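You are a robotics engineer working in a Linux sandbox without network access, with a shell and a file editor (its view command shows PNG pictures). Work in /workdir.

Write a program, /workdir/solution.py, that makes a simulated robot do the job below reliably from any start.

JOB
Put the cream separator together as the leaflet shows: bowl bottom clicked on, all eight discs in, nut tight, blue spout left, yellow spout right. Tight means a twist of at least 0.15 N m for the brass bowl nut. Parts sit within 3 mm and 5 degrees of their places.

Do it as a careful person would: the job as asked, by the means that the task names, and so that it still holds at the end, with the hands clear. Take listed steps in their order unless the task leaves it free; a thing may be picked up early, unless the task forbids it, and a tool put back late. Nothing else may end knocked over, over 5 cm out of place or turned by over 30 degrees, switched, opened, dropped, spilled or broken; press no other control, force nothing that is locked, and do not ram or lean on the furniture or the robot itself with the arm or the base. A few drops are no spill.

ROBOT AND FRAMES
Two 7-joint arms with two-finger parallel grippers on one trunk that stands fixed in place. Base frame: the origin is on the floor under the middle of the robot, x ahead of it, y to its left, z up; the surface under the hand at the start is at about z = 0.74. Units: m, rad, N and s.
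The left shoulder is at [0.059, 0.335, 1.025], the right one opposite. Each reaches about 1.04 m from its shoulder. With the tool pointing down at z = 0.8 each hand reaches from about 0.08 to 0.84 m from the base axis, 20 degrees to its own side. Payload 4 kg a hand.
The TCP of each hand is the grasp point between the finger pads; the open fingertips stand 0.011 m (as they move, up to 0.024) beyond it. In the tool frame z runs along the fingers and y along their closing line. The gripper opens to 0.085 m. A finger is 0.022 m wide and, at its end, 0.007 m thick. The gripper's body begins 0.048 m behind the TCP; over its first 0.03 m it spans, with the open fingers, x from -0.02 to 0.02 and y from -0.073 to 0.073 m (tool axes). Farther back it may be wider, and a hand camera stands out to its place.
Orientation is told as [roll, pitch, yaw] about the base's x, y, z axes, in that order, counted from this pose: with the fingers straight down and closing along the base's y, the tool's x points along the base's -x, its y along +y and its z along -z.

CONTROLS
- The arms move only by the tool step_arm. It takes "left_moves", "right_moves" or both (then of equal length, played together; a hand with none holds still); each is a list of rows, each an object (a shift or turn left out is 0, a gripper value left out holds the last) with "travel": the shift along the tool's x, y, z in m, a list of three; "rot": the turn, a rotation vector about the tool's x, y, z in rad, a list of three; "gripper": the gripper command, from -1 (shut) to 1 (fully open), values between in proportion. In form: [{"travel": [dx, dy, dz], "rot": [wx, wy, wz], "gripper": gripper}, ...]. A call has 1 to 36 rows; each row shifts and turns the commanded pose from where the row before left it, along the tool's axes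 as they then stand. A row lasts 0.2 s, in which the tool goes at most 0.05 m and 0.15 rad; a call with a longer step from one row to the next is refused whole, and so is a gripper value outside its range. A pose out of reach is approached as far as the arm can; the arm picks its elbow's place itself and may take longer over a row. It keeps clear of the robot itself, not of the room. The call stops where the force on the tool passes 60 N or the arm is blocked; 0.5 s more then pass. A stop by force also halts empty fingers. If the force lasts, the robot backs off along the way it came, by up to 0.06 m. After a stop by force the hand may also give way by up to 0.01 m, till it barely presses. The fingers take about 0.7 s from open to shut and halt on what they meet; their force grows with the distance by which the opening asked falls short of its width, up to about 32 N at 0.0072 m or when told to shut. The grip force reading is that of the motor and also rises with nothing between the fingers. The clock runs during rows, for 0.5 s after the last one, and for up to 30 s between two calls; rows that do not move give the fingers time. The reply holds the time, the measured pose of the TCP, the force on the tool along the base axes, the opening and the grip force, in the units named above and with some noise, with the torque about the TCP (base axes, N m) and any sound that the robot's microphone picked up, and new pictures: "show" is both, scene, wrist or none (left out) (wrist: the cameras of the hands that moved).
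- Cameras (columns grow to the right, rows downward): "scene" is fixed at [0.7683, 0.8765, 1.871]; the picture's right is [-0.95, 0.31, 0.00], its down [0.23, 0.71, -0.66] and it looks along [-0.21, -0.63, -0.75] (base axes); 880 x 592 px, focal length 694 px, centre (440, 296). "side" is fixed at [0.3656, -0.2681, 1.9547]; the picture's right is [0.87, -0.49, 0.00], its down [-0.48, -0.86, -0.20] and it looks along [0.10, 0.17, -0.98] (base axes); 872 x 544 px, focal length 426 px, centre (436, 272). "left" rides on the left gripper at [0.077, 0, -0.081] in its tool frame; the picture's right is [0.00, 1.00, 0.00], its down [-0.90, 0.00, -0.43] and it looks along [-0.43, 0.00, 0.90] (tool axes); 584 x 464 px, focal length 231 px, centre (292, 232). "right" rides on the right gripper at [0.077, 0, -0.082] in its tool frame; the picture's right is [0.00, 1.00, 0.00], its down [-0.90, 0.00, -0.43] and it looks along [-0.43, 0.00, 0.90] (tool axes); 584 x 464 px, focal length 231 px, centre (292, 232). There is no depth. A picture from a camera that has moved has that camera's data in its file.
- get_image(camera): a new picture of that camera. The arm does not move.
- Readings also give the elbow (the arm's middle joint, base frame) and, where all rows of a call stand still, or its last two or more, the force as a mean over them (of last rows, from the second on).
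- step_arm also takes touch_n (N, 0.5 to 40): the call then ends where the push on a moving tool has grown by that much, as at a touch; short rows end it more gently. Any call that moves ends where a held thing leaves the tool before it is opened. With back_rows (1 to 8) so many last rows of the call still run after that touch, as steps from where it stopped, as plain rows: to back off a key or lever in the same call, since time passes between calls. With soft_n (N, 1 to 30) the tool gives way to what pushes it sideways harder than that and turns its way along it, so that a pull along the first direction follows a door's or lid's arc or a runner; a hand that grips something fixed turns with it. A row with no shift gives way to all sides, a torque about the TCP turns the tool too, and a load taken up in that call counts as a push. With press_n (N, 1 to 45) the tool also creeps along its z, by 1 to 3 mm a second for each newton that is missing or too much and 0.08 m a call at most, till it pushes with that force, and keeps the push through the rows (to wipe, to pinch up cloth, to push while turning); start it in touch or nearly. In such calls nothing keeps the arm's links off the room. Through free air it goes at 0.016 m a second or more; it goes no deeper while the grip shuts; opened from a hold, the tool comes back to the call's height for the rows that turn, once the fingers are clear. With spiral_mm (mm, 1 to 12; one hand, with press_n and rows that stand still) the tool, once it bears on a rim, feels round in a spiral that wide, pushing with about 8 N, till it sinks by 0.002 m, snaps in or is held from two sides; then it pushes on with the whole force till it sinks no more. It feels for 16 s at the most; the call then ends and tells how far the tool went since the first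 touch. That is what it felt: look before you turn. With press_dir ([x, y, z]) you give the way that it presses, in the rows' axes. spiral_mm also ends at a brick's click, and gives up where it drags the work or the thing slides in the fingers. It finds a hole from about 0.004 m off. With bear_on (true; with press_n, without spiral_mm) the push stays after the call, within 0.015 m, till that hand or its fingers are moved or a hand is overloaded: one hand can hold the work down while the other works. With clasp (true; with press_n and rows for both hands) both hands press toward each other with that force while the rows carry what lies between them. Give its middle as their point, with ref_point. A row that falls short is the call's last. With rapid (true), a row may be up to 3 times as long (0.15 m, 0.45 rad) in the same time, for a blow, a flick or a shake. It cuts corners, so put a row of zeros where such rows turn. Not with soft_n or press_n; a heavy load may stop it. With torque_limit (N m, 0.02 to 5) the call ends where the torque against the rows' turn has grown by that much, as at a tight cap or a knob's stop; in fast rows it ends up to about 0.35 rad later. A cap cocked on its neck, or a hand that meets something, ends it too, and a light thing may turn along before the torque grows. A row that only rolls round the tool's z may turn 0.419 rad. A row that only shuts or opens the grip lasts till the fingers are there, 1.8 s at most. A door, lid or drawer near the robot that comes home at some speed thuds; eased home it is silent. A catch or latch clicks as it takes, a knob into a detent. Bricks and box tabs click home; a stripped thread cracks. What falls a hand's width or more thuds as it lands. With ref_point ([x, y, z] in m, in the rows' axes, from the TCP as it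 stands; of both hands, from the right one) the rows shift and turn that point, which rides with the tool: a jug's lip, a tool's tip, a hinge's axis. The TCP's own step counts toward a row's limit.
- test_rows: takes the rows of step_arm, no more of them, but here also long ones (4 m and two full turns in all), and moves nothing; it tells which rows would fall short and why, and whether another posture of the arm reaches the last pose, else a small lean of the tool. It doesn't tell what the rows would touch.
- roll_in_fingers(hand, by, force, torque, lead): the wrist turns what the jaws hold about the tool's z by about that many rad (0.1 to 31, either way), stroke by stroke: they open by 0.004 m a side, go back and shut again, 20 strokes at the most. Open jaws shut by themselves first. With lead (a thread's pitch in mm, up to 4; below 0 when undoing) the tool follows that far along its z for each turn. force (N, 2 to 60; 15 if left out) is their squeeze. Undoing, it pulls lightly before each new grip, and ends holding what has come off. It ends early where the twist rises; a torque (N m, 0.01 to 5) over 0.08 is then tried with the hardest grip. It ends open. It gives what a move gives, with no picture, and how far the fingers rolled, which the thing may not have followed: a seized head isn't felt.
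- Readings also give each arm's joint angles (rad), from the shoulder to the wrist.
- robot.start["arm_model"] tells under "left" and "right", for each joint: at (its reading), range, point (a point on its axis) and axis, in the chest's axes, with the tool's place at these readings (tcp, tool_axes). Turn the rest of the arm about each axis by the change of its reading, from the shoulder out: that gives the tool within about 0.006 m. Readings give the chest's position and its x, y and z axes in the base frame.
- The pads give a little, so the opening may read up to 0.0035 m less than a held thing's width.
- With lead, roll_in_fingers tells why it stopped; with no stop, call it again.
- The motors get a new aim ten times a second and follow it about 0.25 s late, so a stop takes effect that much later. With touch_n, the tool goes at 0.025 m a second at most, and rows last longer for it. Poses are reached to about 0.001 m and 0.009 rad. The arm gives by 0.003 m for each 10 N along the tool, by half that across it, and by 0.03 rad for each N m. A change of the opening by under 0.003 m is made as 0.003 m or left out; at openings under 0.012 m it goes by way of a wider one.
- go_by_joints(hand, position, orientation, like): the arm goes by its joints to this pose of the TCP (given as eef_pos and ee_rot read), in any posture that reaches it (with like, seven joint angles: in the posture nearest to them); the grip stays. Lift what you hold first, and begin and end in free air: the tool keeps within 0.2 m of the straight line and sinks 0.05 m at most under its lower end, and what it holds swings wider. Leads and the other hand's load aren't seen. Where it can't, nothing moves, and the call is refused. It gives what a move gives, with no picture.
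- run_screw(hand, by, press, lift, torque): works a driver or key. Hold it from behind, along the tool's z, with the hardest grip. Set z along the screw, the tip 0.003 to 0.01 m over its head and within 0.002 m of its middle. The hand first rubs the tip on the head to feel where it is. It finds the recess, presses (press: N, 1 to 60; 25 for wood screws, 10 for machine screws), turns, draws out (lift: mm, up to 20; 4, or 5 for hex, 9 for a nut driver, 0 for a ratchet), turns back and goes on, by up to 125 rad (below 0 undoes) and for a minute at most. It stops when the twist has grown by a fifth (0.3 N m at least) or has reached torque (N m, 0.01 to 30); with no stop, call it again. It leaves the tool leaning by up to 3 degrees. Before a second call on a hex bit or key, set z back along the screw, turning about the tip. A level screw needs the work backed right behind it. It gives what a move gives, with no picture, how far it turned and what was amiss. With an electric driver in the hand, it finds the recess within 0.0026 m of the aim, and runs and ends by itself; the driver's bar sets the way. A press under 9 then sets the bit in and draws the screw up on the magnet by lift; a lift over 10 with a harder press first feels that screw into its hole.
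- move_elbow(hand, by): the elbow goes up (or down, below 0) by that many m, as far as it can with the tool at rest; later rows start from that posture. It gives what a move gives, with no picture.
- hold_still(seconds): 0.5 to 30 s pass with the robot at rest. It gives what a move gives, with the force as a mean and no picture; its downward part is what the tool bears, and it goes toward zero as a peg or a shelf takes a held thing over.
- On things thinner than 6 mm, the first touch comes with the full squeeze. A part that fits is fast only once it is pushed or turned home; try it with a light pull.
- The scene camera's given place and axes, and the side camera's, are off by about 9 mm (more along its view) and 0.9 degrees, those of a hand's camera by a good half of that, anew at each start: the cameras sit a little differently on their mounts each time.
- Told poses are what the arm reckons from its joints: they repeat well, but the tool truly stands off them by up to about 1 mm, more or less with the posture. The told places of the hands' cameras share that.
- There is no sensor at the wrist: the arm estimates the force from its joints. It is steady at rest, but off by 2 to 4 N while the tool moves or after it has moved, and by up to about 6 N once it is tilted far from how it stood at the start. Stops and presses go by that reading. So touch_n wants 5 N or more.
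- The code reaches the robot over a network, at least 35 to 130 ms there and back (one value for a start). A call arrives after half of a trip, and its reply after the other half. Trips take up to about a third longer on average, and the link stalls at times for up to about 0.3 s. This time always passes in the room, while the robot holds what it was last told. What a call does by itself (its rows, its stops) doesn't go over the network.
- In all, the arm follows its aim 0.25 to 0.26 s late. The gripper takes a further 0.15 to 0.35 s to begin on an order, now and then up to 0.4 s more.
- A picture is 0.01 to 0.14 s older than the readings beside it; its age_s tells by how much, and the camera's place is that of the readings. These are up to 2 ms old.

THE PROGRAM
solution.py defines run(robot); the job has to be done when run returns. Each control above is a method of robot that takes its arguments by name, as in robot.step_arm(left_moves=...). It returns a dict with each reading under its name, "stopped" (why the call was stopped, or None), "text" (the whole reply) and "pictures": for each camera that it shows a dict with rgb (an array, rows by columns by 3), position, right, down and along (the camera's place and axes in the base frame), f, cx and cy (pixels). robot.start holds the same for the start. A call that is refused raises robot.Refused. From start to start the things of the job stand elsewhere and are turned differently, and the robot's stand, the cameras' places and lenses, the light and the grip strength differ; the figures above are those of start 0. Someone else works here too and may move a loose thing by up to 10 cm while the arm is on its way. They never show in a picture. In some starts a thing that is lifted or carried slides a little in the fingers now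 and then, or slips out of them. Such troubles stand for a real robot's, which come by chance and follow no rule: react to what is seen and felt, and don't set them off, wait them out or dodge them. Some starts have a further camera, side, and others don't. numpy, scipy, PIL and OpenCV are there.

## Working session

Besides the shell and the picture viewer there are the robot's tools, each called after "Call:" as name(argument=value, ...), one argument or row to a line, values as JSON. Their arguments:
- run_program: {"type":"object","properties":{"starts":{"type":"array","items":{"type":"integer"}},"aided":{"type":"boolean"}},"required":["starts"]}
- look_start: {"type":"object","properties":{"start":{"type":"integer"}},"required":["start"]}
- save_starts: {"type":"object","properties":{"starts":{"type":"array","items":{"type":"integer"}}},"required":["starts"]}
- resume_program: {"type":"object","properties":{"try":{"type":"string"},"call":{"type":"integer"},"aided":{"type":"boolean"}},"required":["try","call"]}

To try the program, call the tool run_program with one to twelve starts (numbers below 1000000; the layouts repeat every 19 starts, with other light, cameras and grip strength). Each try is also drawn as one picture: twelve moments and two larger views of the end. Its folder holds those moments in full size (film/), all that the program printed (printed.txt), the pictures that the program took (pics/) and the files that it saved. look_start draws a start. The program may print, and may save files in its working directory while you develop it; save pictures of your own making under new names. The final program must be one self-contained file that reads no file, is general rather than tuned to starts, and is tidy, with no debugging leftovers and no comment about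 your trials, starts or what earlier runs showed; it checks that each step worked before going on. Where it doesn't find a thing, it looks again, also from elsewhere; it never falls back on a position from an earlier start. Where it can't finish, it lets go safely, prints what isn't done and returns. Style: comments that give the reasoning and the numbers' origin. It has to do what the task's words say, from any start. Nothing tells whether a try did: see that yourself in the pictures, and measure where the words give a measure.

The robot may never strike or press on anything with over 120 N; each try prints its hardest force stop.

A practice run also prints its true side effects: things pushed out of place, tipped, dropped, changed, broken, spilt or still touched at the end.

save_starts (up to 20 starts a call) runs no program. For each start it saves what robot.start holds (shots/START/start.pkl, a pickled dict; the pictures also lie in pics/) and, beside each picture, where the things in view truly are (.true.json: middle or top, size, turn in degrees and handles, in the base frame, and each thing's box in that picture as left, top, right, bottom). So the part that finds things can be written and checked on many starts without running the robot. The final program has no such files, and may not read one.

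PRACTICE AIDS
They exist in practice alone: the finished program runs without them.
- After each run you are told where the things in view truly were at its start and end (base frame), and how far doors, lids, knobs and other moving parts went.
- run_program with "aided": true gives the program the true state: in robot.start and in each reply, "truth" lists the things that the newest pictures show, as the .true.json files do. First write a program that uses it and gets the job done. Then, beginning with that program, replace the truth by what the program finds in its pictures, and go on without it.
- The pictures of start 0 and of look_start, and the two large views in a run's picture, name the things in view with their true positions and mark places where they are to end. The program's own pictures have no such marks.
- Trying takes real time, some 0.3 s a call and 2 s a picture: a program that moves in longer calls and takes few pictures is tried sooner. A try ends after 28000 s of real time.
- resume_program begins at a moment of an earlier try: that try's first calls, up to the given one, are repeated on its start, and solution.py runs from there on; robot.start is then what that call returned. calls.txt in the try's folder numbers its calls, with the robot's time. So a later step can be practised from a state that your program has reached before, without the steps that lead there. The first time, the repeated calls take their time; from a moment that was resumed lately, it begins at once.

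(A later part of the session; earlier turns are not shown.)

Call:
run_program(
  starts=[48,49,50,51,52,53,54,55,56,57,58,59],
  aided=true,
)

```text
start 48: the program did not end by itself; ended at 65 s after 32 calls; force stops 0; side effects: none; picture: runs/024_start48/film.png
truly, at the start (base frame, m): red rubber ring middle [0.539, 0.54, 0.742], turned 115.0 degrees; separator disc middle [0.293, 0.143, 0.753], turned 0.0 degrees; separator disc middle [0.287, 0.265, 0.753], turned -91.0 degrees; separator disc middle [0.318, 0.375, 0.753], turned -111.0 degrees; separator disc middle [0.31, 0.52, 0.753], turned -11.0 degrees; separator disc middle [0.399, 0.131, 0.753], turned 23.0 degrees; separator disc middle [0.405, 0.288, 0.753], turned -90.0 degrees; separator disc middle [0.411, 0.391, 0.753], turned -92.0 degrees; separator disc middle [0.41, 0.493, 0.753], turned -86.0 degrees; white top disc middle [0.605, 0.331, 0.758], turned 177.0 degrees; separator bowl hood middle [0.489, 0.304, 0.784], turned -87.0 degrees; blue skim spout middle [0.34, -0.114, 0.786], turned -86.0 degrees; yellow cream spout middle [0.39, -0.332, 0.756], turned 11.0 degrees; white float chamber middle [0.578, -0.144, 0.76], turned -108.0 degrees; red float middle [0.707, -0.025, 0.75], turned 149.0 degrees; steel milk tank middle [0.636, -0.348, 0.773], turned 92.0 degrees
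truly, at the end (base frame, m): red rubber ring middle [0.539, 0.54, 0.742], turned 115.0 degrees; separator disc middle [0.293, 0.143, 0.753], turned 0.0 degrees; separator disc middle [0.287, 0.265, 0.753], turned -91.0 degrees; separator disc middle [0.318, 0.375, 0.753], turned -111.0 degrees; separator disc middle [0.31, 0.52, 0.753], turned -11.0 degrees; separator disc middle [0.399, 0.131, 0.753], turned 23.0 degrees; separator disc middle [0.405, 0.288, 0.753], turned -90.0 degrees; separator disc middle [0.411, 0.391, 0.753], turned -92.0 degrees; separator disc middle [0.41, 0.493, 0.753], turned -86.0 degrees; white top disc middle [0.605, 0.331, 0.758], turned 177.0 degrees; separator bowl hood middle [0.489, 0.304, 0.784], turned -87.0 degrees; blue skim spout middle [0.34, -0.114, 0.786], turned -86.0 degrees; yellow cream spout middle [0.39, -0.332, 0.756], turned 11.0 degrees; white float chamber middle [0.578, -0.144, 0.76], turned -108.0 degrees; red float middle [0.707, -0.025, 0.75], turned 149.0 degrees; steel milk tank middle [0.636, -0.348, 0.773], turned 92.0 degrees

start 49: the program ran to its end; ended at 1086 s after 591 calls; force stops 0; side effects: none; picture: runs/024_start49/film.png
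truly, at the start (base frame, m): red rubber ring middle [0.651, 0.507, 0.742], turned 108.0 degrees; separator disc middle [0.438, 0.099, 0.753], turned 47.0 degrees; separator disc middle [0.464, 0.19, 0.753], turned -92.0 degrees; separator disc middle [0.477, 0.286, 0.753], turned -2.0 degrees; separator disc middle [0.444, 0.542, 0.753], turned -174.0 degrees; separator disc middle [0.558, 0.118, 0.753], turned -34.0 degrees; separator disc middle [0.628, 0.225, 0.753], turned -97.0 degrees; separator disc middle [0.555, 0.331, 0.753], turned -90.0 degrees; separator disc middle [0.482, 0.435, 0.753], turned -128.0 degrees; white top disc middle [0.74, 0.327, 0.758], turned -165.0 degrees; separator bowl hood middle [0.775, 0.456, 0.784], turned -144.0 degrees; blue skim spout middle [0.483, -0.177, 0.786], turned -79.0 degrees; yellow cream spout middle [0.502, -0.464, 0.756], turned 24.0 degrees; white float chamber middle [0.67, -0.185, 0.76], turned -82.0 degrees; red float middle [0.809, -0.058, 0.75], turned -179.0 degrees; steel milk tank middle [0.709, -0.354, 0.773], turned -99.0 degrees
truly, at the end (base frame, m): red rubber ring middle [0.638, 0.02, 0.817], turned 89.0 degrees; separator disc middle [0.638, 0.02, 0.842], turned 83.0 degrees; separator disc middle [0.638, 0.02, 0.848], turned -107.0 degrees; separator disc middle [0.638, 0.02, 0.853], turned -32.0 degrees; separator disc middle [0.638, 0.02, 0.871], turned 156.0 degrees; separator disc middle [0.638, 0.02, 0.83], turned -44.0 degrees; separator disc middle [0.638, 0.019, 0.836], turned -118.0 degrees; separator disc middle [0.638, 0.02, 0.859], turned -120.0 degrees; separator disc middle [0.638, 0.02, 0.865], turned -142.0 degrees; white top disc middle [0.638, 0.02, 0.882], turned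 -179.0 degrees; separator bowl hood middle [0.639, 0.019, 0.864], turned 91.0 degrees; blue skim spout middle [0.64, 0.047, 0.846], turned -90.0 degrees; yellow cream spout middle [0.534, -0.32, 0.756], turned 7.0 degrees; white float chamber middle [0.67, -0.185, 0.76], turned -82.0 degrees; red float middle [0.809, -0.058, 0.75], turned -179.0 degrees; steel milk tank middle [0.709, -0.354, 0.773], turned -99.0 degrees
hood: stopped in row 4 (left hand): the held thing left the tool; the commanded pose is now the measured one
yellow spout: stopped in row 11 (right hand): the held thing left the tool; the commanded pose is now the measured one
yellow spout: no way found to bring the yellow spout to its place
yellow spout: no way found to bring the yellow spout to its place
yellow spout: no way found to bring the yellow spout to its place
yellow spout: no way found to bring the yellow spout to its place
yellow spout: no way found to bring the yellow spout to its place
yellow spout: no way found to bring the yellow spout to its place
yellow spout: no way found to bring the yellow spout to its place
yellow spout: no way found to bring the yellow spout to its place
yellow spout: no way found to bring the yellow spout to its place
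yellow spout: no way found to bring the yellow spout to its place
yellow spout: no way found to bring the yellow spout to its place
yellow spout: no way found to bring the yellow spout to its place
yellow spout: no way found to bring the yellow spout to its place
yellow spout: no way found to bring the yellow spout to its place
yellow spout: no way found to bring the yellow spout to its place
yellow spout: no way found to bring the yellow spout to its place
yellow spout: no way found to bring the yellow spout to its place
yellow spout: no way found to bring the yellow spout to its place
yellow spout: no way found to bring the yellow spout to its place
yellow spout: no way found to bring the yellow spout to its place
yellow spout: no way found to bring the yellow spout to its place
yellow spout: no way found to bring the yellow spout to its place
yellow spout: no way found to bring the yellow spout to its place
yellow spout: no way found to bring the yellow spout to its place
yellow spout: no way found to bring the yellow spout to its place
yellow spout: no way found to bring the yellow spout to its place
yellow spout: no way found to bring the yellow spout to its place
yellow spout: no way found to bring the yellow spout to its place
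Gave up: the yellow spout wouldn't go in. Not done: yellow spout, float chamber, float, tank, plug

start 50: the program did not end by itself; ended at 64 s after 32 calls; force stops 0; side effects: none; picture: runs/024_start50/film.png
truly, at the start (base frame, m): red rubber ring middle [0.667, 0.287, 0.742], turned 84.0 degrees; separator disc middle [0.384, 0.027, 0.753], turned -103.0 degrees; separator disc middle [0.338, 0.168, 0.753], turned -158.0 degrees; separator disc middle [0.332, 0.27, 0.753], turned -79.0 degrees; separator disc middle [0.363, 0.413, 0.753], turned 69.0 degrees; separator disc middle [0.474, 0.04, 0.753], turned -173.0 degrees; separator disc middle [0.436, 0.147, 0.753], turned -89.0 degrees; separator disc middle [0.449, 0.28, 0.753], turned -91.0 degrees; separator disc middle [0.573, 0.394, 0.753], turned 168.0 degrees; white top disc middle [0.648, 0.184, 0.758], turned -78.0 degrees; separator bowl hood middle [0.547, 0.188, 0.784], turned -85.0 degrees; blue skim spout middle [0.366, -0.252, 0.786], turned -36.0 degrees; yellow cream spout middle [0.415, -0.476, 0.756], turned 25.0 degrees; white float chamber middle [0.564, -0.258, 0.76], turned -16.0 degrees; red float middle [0.686, -0.089, 0.75], turned 76.0 degrees; steel milk tank middle [0.609, -0.523, 0.773], turned -91.0 degrees
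truly, at the end (base frame, m): red rubber ring middle [0.667, 0.287, 0.742], turned 84.0 degrees; separator disc middle [0.384, 0.027, 0.753], turned -103.0 degrees; separator disc middle [0.338, 0.168, 0.753], turned -158.0 degrees; separator disc middle [0.332, 0.27, 0.753], turned -79.0 degrees; separator disc middle [0.363, 0.413, 0.753], turned 69.0 degrees; separator disc middle [0.474, 0.04, 0.753], turned -173.0 degrees; separator disc middle [0.436, 0.147, 0.753], turned -89.0 degrees; separator disc middle [0.449, 0.28, 0.753], turned -91.0 degrees; separator disc middle [0.573, 0.394, 0.753], turned 168.0 degrees; white top disc middle [0.648, 0.184, 0.758], turned -78.0 degrees; separator bowl hood middle [0.547, 0.188, 0.784], turned -85.0 degrees; blue skim spout middle [0.366, -0.252, 0.786], turned -36.0 degrees; yellow cream spout middle [0.415, -0.476, 0.756], turned 25.0 degrees; white float chamber middle [0.564, -0.258, 0.76], turned -16.0 degrees; red float middle [0.686, -0.089, 0.75], turned 76.0 degrees; steel milk tank middle [0.609, -0.523, 0.773], turned -91.0 degrees

start 51: the simulator could not run this start; take another

start 52: the simulator could not run this start; take another

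start 53: the program ran to its end; ended at 1672 s after 895 calls; force stops 0; side effects: none; picture: runs/024_start53/film.png
truly, at the start (base frame, m): red rubber ring middle [0.633, 0.378, 0.742], turned -152.0 degrees; separator disc middle [0.36, 0.035, 0.753], turned 110.0 degrees; separator disc middle [0.355, 0.213, 0.753], turned -37.0 degrees; separator disc middle [0.364, 0.354, 0.753], turned 170.0 degrees; separator disc middle [0.455, 0.484, 0.753], turned 54.0 degrees; separator disc middle [0.456, 0.083, 0.753], turned -86.0 degrees; separator disc middle [0.456, 0.174, 0.753], turned -98.0 degrees; separator disc middle [0.449, 0.291, 0.753], turned -90.0 degrees; separator disc middle [0.448, 0.392, 0.753], turned -90.0 degrees; white top disc middle [0.667, 0.249, 0.758], turned -108.0 degrees; separator bowl hood middle [0.543, 0.235, 0.784], turned -90.0 degrees; blue skim spout middle [0.385, -0.203, 0.786], turned 87.0 degrees; yellow cream spout middle [0.404, -0.478, 0.756], turned -124.0 degrees; white float chamber middle [0.748, -0.093, 0.76], turned 148.0 degrees; red float middle [0.523, -0.208, 0.75], turned -115.0 degrees; steel milk tank middle [0.709, -0.329, 0.773], turned -17.0 degrees
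truly, at the end (base frame, m): red rubber ring middle [0.537, -0.03, 0.818], turned 167.0 degrees; separator disc middle [0.539, -0.031, 0.837], turned 110.0 degrees; separator disc middle [0.539, -0.03, 0.855], turned -37.0 degrees; separator disc middle [0.539, -0.031, 0.861], turned 109.0 degrees; separator disc middle [0.539, -0.03, 0.873], turned -5.0 degrees; separator disc middle [0.538, -0.03, 0.831], turned -81.0 degrees; separator disc middle [0.539, -0.03, 0.843], turned -159.0 degrees; separator disc middle [0.539, -0.03, 0.849], turned -151.0 degrees; separator disc middle [0.539, -0.03, 0.867], turned -150.0 degrees; white top disc middle [0.539, -0.03, 0.884], turned -174.0 degrees; separator bowl hood middle [0.538, -0.03, 0.864], turned -105.0 degrees; blue skim spout middle [0.539, -0.003, 0.846], turned -90.0 degrees; yellow cream spout middle [0.54, -0.057, 0.902], turned -90.0 degrees; white float chamber middle [0.539, -0.031, 0.932], turned -168.0 degrees; red float middle [0.539, -0.032, 0.935], turned -115.0 degrees; steel milk tank middle [0.539, -0.031, 0.979], turned -2.0 degrees
bowl bottom: no clear way for the right hand
bowl bottom: no clear way for the left hand
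bowl bottom: the bowl bottom has been moved
bowl bottom: no clear way for the left hand
bowl bottom: no clear way for the right hand
bowl bottom: the bowl bottom has been moved
bowl bottom: no clear way for the left hand
bowl bottom: the bowl bottom isn't seen in the fingers
disc: the disc has been moved
float: not where it was: plug
Gave up: the plug isn't to be found. Not done: plug

start 54: the program ran to its end; ended at 1368 s after 745 calls; force stops 0; side effects: none; picture: runs/024_start54/film.png
truly, at the start (base frame, m): red rubber ring middle [0.631, 0.358, 0.748], turned -67.0 degrees; separator disc middle [0.399, 0.012, 0.753], turned -95.0 degrees; separator disc middle [0.412, 0.132, 0.753], turned 70.0 degrees; separator disc middle [0.41, 0.242, 0.753], turned -94.0 degrees; separator disc middle [0.486, 0.424, 0.753], turned 112.0 degrees; separator disc middle [0.489, 0.014, 0.753], turned -82.0 degrees; separator disc middle [0.504, 0.125, 0.753], turned -74.0 degrees; separator disc middle [0.505, 0.224, 0.753], turned -101.0 degrees; separator disc middle [0.511, 0.319, 0.753], turned -99.0 degrees; white top disc middle [0.623, 0.194, 0.758], turned 97.0 degrees; separator bowl hood middle [0.814, -0.102, 0.784], turned 93.0 degrees; blue skim spout middle [0.43, -0.293, 0.786], turned 79.0 degrees; yellow cream spout middle [0.462, -0.509, 0.756], turned -175.0 degrees; white float chamber middle [0.705, -0.261, 0.76], turned -55.0 degrees; red float middle [0.556, -0.259, 0.75], turned 19.0 degrees; steel milk tank middle [0.772, -0.534, 0.773], turned -146.0 degrees
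truly, at the end (base frame, m): red rubber ring middle [0.588, -0.08, 0.818], turned -125.0 degrees; separator disc middle [0.589, -0.08, 0.837], turned -98.0 degrees; separator disc middle [0.588, -0.08, 0.849], turned 66.0 degrees; separator disc middle [0.588, -0.08, 0.86], turned -96.0 degrees; separator disc middle [0.588, -0.08, 0.831], turned -83.0 degrees; separator disc middle [0.588, -0.08, 0.843], turned -69.0 degrees; separator disc middle [0.588, -0.08, 0.854], turned -115.0 degrees; separator disc middle [0.589, -0.081, 0.866], turned -147.0 degrees; white top disc middle [0.589, -0.08, 0.884], turned 33.0 degrees; separator bowl hood middle [0.587, -0.08, 0.864], turned 92.0 degrees; blue skim spout middle [0.589, -0.051, 0.846], turned -91.0 degrees; yellow cream spout middle [0.589, -0.106, 0.902], turned -91.0 degrees; white float chamber middle [0.59, -0.079, 0.932], turned -56.0 degrees; red float middle [0.589, -0.079, 0.935], turned 19.0 degrees; steel milk tank middle [0.589, -0.081, 0.979], turned -146.0 degrees; black tap plug middle [0.589, -0.08, 0.995], turned 100.0 degrees
disc: the fingers shut to 0 mm, which isn't the disc
disc: not where it was: disc
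The separator is put together.

start 55: the simulator could not run this start; take another

start 56: the program ran to its end; ended at 1304 s after 745 calls; force stops 0; side effects: none; picture: runs/024_start56/film.png
truly, at the start (base frame, m): red rubber ring middle [0.665, 0.502, 0.742], turned 60.0 degrees; separator disc middle [0.435, 0.138, 0.753], turned -39.0 degrees; separator disc middle [0.443, 0.249, 0.753], turned -95.0 degrees; separator disc middle [0.448, 0.331, 0.753], turned -94.0 degrees; separator disc middle [0.458, 0.425, 0.753], turned 130.0 degrees; separator disc middle [0.527, 0.115, 0.753], turned 91.0 degrees; separator disc middle [0.56, 0.237, 0.753], turned -95.0 degrees; separator disc middle [0.542, 0.322, 0.753], turned -102.0 degrees; separator disc middle [0.561, 0.428, 0.753], turned -92.0 degrees; white top disc middle [0.675, 0.31, 0.758], turned -71.0 degrees; separator bowl hood middle [0.775, 0.045, 0.784], turned -175.0 degrees; blue skim spout middle [0.488, -0.188, 0.786], turned -80.0 degrees; yellow cream spout middle [0.526, -0.381, 0.756], turned 32.0 degrees; white float chamber middle [0.86, -0.166, 0.76], turned -171.0 degrees; red float middle [0.699, -0.191, 0.75], turned 105.0 degrees; steel milk tank middle [0.78, -0.44, 0.773], turned 12.0 degrees
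truly, at the end (base frame, m): red rubber ring middle [0.638, 0.02, 0.817], turned 42.0 degrees; separator disc middle [0.638, 0.02, 0.842], turned -54.0 degrees; separator disc middle [0.638, 0.019, 0.848], turned -125.0 degrees; separator disc middle [0.639, 0.02, 0.859], turned -140.0 degrees; separator disc middle [0.638, 0.02, 0.865], turned 114.0 degrees; separator disc middle [0.638, 0.02, 0.83], turned 61.0 degrees; separator disc middle [0.638, 0.019, 0.836], turned -126.0 degrees; separator disc middle [0.639, 0.02, 0.853], turned -133.0 degrees; separator disc middle [0.638, 0.019, 0.871], turned -103.0 degrees; white top disc middle [0.638, 0.02, 0.882], turned -86.0 degrees; separator bowl hood middle [0.638, 0.02, 0.864], turned 174.0 degrees; blue skim spout middle [0.639, 0.046, 0.846], turned -92.0 degrees; yellow cream spout middle [0.639, -0.009, 0.902], turned -89.0 degrees; white float chamber middle [0.638, 0.018, 0.932], turned -154.0 degrees; red float middle [0.638, 0.017, 0.935], turned 120.0 degrees; steel milk tank middle [0.637, 0.018, 0.979], turned 45.0 degrees
disc: not where it was: disc
nut: stopped in row 5 (left hand): the held thing left the tool; the commanded pose is now the measured one
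nut: the nut isn't seen in the fingers
The separator is put together.

start 57: the program ran to its end; ended at 1301 s after 722 calls; force stops 0; side effects: none; picture: runs/024_start57/film.png
truly, at the start (base frame, m): red rubber ring middle [0.745, 0.288, 0.742], turned -81.0 degrees; separator disc middle [0.444, -0.046, 0.753], turned 99.0 degrees; separator disc middle [0.454, 0.143, 0.753], turned -173.0 degrees; separator disc middle [0.426, 0.234, 0.753], turned -94.0 degrees; separator disc middle [0.494, 0.368, 0.753], turned 121.0 degrees; separator disc middle [0.542, -0.039, 0.753], turned -163.0 degrees; separator disc middle [0.54, 0.102, 0.753], turned -94.0 degrees; separator disc middle [0.523, 0.232, 0.753], turned -7.0 degrees; separator disc middle [0.619, 0.344, 0.753], turned -34.0 degrees; white top disc middle [0.772, 0.171, 0.758], turned -125.0 degrees; separator bowl hood middle [0.648, 0.144, 0.784], turned -91.0 degrees; blue skim spout middle [0.467, -0.339, 0.786], turned -112.0 degrees; yellow cream spout middle [0.504, -0.588, 0.756], turned -107.0 degrees; white float chamber middle [0.806, -0.314, 0.76], turned -18.0 degrees; red float middle [0.76, -0.12, 0.75], turned -51.0 degrees; steel milk tank middle [0.676, -0.552, 0.773], turned 87.0 degrees
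truly, at the end (base frame, m): red rubber ring middle [0.638, -0.13, 0.817], turned -110.0 degrees; separator disc middle [0.638, -0.13, 0.836], turned 112.0 degrees; separator disc middle [0.638, -0.131, 0.848], turned 173.0 degrees; separator disc middle [0.638, -0.131, 0.859], turned -94.0 degrees; separator disc middle [0.638, -0.13, 0.83], turned -162.0 degrees; separator disc middle [0.638, -0.13, 0.842], turned -97.0 degrees; separator disc middle [0.638, -0.13, 0.853], turned -8.0 degrees; separator disc middle [0.639, -0.13, 0.865], turned -70.0 degrees; white top disc middle [0.638, -0.131, 0.882], turned -155.0 degrees; separator bowl hood middle [0.637, -0.13, 0.864], turned -106.0 degrees; blue skim spout middle [0.638, -0.105, 0.846], turned -89.0 degrees; yellow cream spout middle [0.637, -0.16, 0.902], turned -92.0 degrees; white float chamber middle [0.637, -0.133, 0.932], turned -5.0 degrees; red float middle [0.637, -0.132, 0.935], turned -96.0 degrees; steel milk tank middle [0.637, -0.134, 0.979], turned 118.0 degrees; black tap plug middle [0.637, -0.133, 0.995], turned 43.0 degrees
bowl bottom: the bowl bottom has been moved
bowl bottom: no clear way for the left hand
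bowl bottom: no clear way for the left hand
bowl bottom: no clear way for the right hand
bowl bottom: the bowl bottom has been moved
float: no clear way for the right hand
plug: the plug isn't seen to have reached its seat
plug: the plug isn't seen to have reached its seat
The separator is put together.

start 58: the program did not end by itself; ended at 70 s after 32 calls; force stops 0; side effects: none; picture: runs/024_start58/film.png
truly, at the start (base frame, m): red rubber ring middle [0.52, 0.374, 0.742], turned 166.0 degrees; separator disc middle [0.39, -0.07, 0.753], turned -86.0 degrees; separator disc middle [0.417, 0.018, 0.753], turned -77.0 degrees; separator disc middle [0.391, 0.144, 0.753], turned -2.0 degrees; separator disc middle [0.398, 0.256, 0.753], turned -158.0 degrees; separator disc middle [0.51, -0.015, 0.753], turned -92.0 degrees; separator disc middle [0.514, 0.096, 0.753], turned -93.0 degrees; separator disc middle [0.505, 0.181, 0.753], turned -90.0 degrees; separator disc middle [0.503, 0.263, 0.753], turned -90.0 degrees; white top disc middle [0.633, 0.123, 0.758], turned -89.0 degrees; separator bowl hood middle [0.704, 0.245, 0.784], turned 95.0 degrees; blue skim spout middle [0.439, -0.368, 0.786], turned -86.0 degrees; yellow cream spout middle [0.454, -0.577, 0.756], turned -48.0 degrees; white float chamber middle [0.731, -0.245, 0.76], turned -73.0 degrees; red float middle [0.578, -0.32, 0.75], turned -68.0 degrees; steel milk tank middle [0.703, -0.47, 0.773], turned -145.0 degrees
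truly, at the end (base frame, m): red rubber ring middle [0.52, 0.374, 0.742], turned 166.0 degrees; separator disc middle [0.39, -0.07, 0.753], turned -86.0 degrees; separator disc middle [0.417, 0.018, 0.753], turned -77.0 degrees; separator disc middle [0.391, 0.144, 0.753], turned -2.0 degrees; separator disc middle [0.398, 0.256, 0.753], turned -158.0 degrees; separator disc middle [0.51, -0.015, 0.753], turned -92.0 degrees; separator disc middle [0.514, 0.096, 0.753], turned -93.0 degrees; separator disc middle [0.505, 0.181, 0.753], turned -90.0 degrees; separator disc middle [0.503, 0.263, 0.753], turned -90.0 degrees; white top disc middle [0.633, 0.123, 0.758], turned -89.0 degrees; separator bowl hood middle [0.704, 0.245, 0.784], turned 95.0 degrees; blue skim spout middle [0.439, -0.368, 0.786], turned -86.0 degrees; yellow cream spout middle [0.454, -0.577, 0.756], turned -48.0 degrees; white float chamber middle [0.731, -0.245, 0.76], turned -73.0 degrees; red float middle [0.578, -0.32, 0.75], turned -68.0 degrees; steel milk tank middle [0.703, -0.47, 0.773], turned -145.0 degrees

start 59: the program ran to its end; ended at 1263 s after 704 calls; force stops 0; side effects: none; picture: runs/024_start59/film.png
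truly, at the start (base frame, m): red rubber ring middle [0.779, 0.324, 0.742], turned 161.0 degrees; separator disc middle [0.456, 0.047, 0.753], turned -137.0 degrees; separator disc middle [0.463, 0.138, 0.753], turned -90.0 degrees; separator disc middle [0.472, 0.216, 0.753], turned -96.0 degrees; separator disc middle [0.448, 0.357, 0.753], turned -112.0 degrees; separator disc middle [0.585, 0.057, 0.753], turned -91.0 degrees; separator disc middle [0.553, 0.152, 0.753], turned -91.0 degrees; separator disc middle [0.555, 0.231, 0.753], turned -90.0 degrees; separator disc middle [0.547, 0.341, 0.753], turned -97.0 degrees; white top disc middle [0.739, 0.11, 0.758], turned 173.0 degrees; separator bowl hood middle [0.64, 0.201, 0.784], turned -89.0 degrees; blue skim spout middle [0.482, -0.262, 0.786], turned -82.0 degrees; yellow cream spout middle [0.524, -0.555, 0.756], turned -137.0 degrees; white float chamber middle [0.854, -0.166, 0.76], turned 19.0 degrees; red float middle [0.684, -0.194, 0.75], turned 99.0 degrees; steel milk tank middle [0.759, -0.427, 0.773], turned 155.0 degrees
truly, at the end (base frame, m): red rubber ring middle [0.639, -0.081, 0.817], turned 120.0 degrees; separator disc middle [0.638, -0.08, 0.836], turned -153.0 degrees; separator disc middle [0.638, -0.08, 0.848], turned -117.0 degrees; separator disc middle [0.638, -0.081, 0.859], turned -111.0 degrees; separator disc middle [0.639, -0.081, 0.871], turned -111.0 degrees; separator disc middle [0.638, -0.08, 0.83], turned -68.0 degrees; separator disc middle [0.639, -0.08, 0.842], turned -91.0 degrees; separator disc middle [0.639, -0.08, 0.853], turned -90.0 degrees; separator disc middle [0.638, -0.081, 0.865], turned -128.0 degrees; white top disc middle [0.638, -0.081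, 0.882], turned 143.0 degrees; separator bowl hood middle [0.638, -0.081, 0.864], turned -104.0 degrees; blue skim spout middle [0.639, -0.052, 0.846], turned -90.0 degrees; yellow cream spout middle [0.638, -0.107, 0.902], turned -91.0 degrees; white float chamber middle [0.637, -0.08, 0.932], turned 19.0 degrees; red float middle [0.637, -0.08, 0.935], turned 99.0 degrees; steel milk tank middle [0.638, -0.079, 0.979], turned -175.0 degrees
disc: the disc isn't seen to have reached its seat
disc: the disc has turned in the fingers
The separator is put together.
```

```bash
cd /workdir; free -m; cat /sys/fs/cgroup/memory.max /sys/fs/cgroup/memory.events 2>/dev/null; ls runs | grep 024; for s in 48 50 58; do cat runs/024_start$s/printed.txt runs/024_start$s/dev.txt | tail -5; done; df -h /workdir /tmp | cat; du -sh runs; cat dev/rs.py; ps aux --sort=-rss | head -5 | cut -c1-200
```

```text
               total        used        free      shared  buff/cache   available
Mem:            3984         378        3480          13         353        3606
Swap:              0           0           0
024_start48
024_start49
024_start50
024_start51
024_start52
024_start53
024_start54
024_start55
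024_start56
024_start57
024_start58
024_start59
Filesystem      Size  Used Avail Use% Mounted on
/dev/vda        252G  4.7G   77G   6% /
/dev/vda        252G  4.7G   77G   6% /
3.1G	runs
"""replay take_stock on recorded surveys: python3 dev/rs.py glob..."""
exec(open('/workdir/dev/rv.py').read())
import os
def stock(d):
    R=Run(os.path.basename(d)); J=Job.__new__(Job); J.hands=list(R.hands.values())
    for h in J.hands: h.mount=np.eye(4)
    V=[R.view(n) for n in range(len(R.L)) if R.L[n]['by'].startswith('survey')]; J.take_stock(V); return R,J,V
if __name__=='__main__':
  for g in sys.argv[1:]:
    for d in sorted(glob.glob('/workdir/runs/'+g)):
        if not os.path.exists(d+'/views.pkl'): continue
        t0=time.time(); R,J,V=stock(d); T=J.scene.things; have=[t.kind for t in T]
        fits={}
        for t in T: fits[t.kind.name]=min(fits.get(t.kind.name,1),match(replace(t),best_views(t,V),J.scene.but(t)))
        errs=[]
        for tr in {tuple(x['centre']):x for r in R.L[:len(V)] for x in r['truth'] if 'centre' in x}.values():
            errs.append(min(norm(moved(t.pose,(t.kind.middle+[.0275*(t.kind.span==360),0,0])[None])[0]-tr['centre']) for t in T))
        print(os.path.basename(d),'%.0fs'%(time.time()-t0),'lack',[k.name for k in (REST,STAND,LEAFLET) if k not in have]+[t.kind.name for t in J.missing],'propped',[t.kind.name for t in T if t.propped],'maxerr %.1f'%(max(errs or [0])/MM),{k:round(float(f),2) for k,f in fits.items() if f<.53})
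USER       PID %CPU %MEM    VSZ   RSS TTY      STAT START   TIME COMMAND
root         1  0.4  0.3  66368 14068 ?        S<Ll 15:01   2:22 /process_api --firecracker-init --addr 0.0.0.0:2024 --max-ws-buffer-size 32768 --block-local-connections --log-vsock-port 5002 --contro
agent    28016  0.0  0.1   7112  4184 ?        R    23:26   0:00 ps aux --sort=-rss
agent      444  0.0  0.0   6228  3432 ?        Ss   15:01   0:00 bash /dev/fd/3
```

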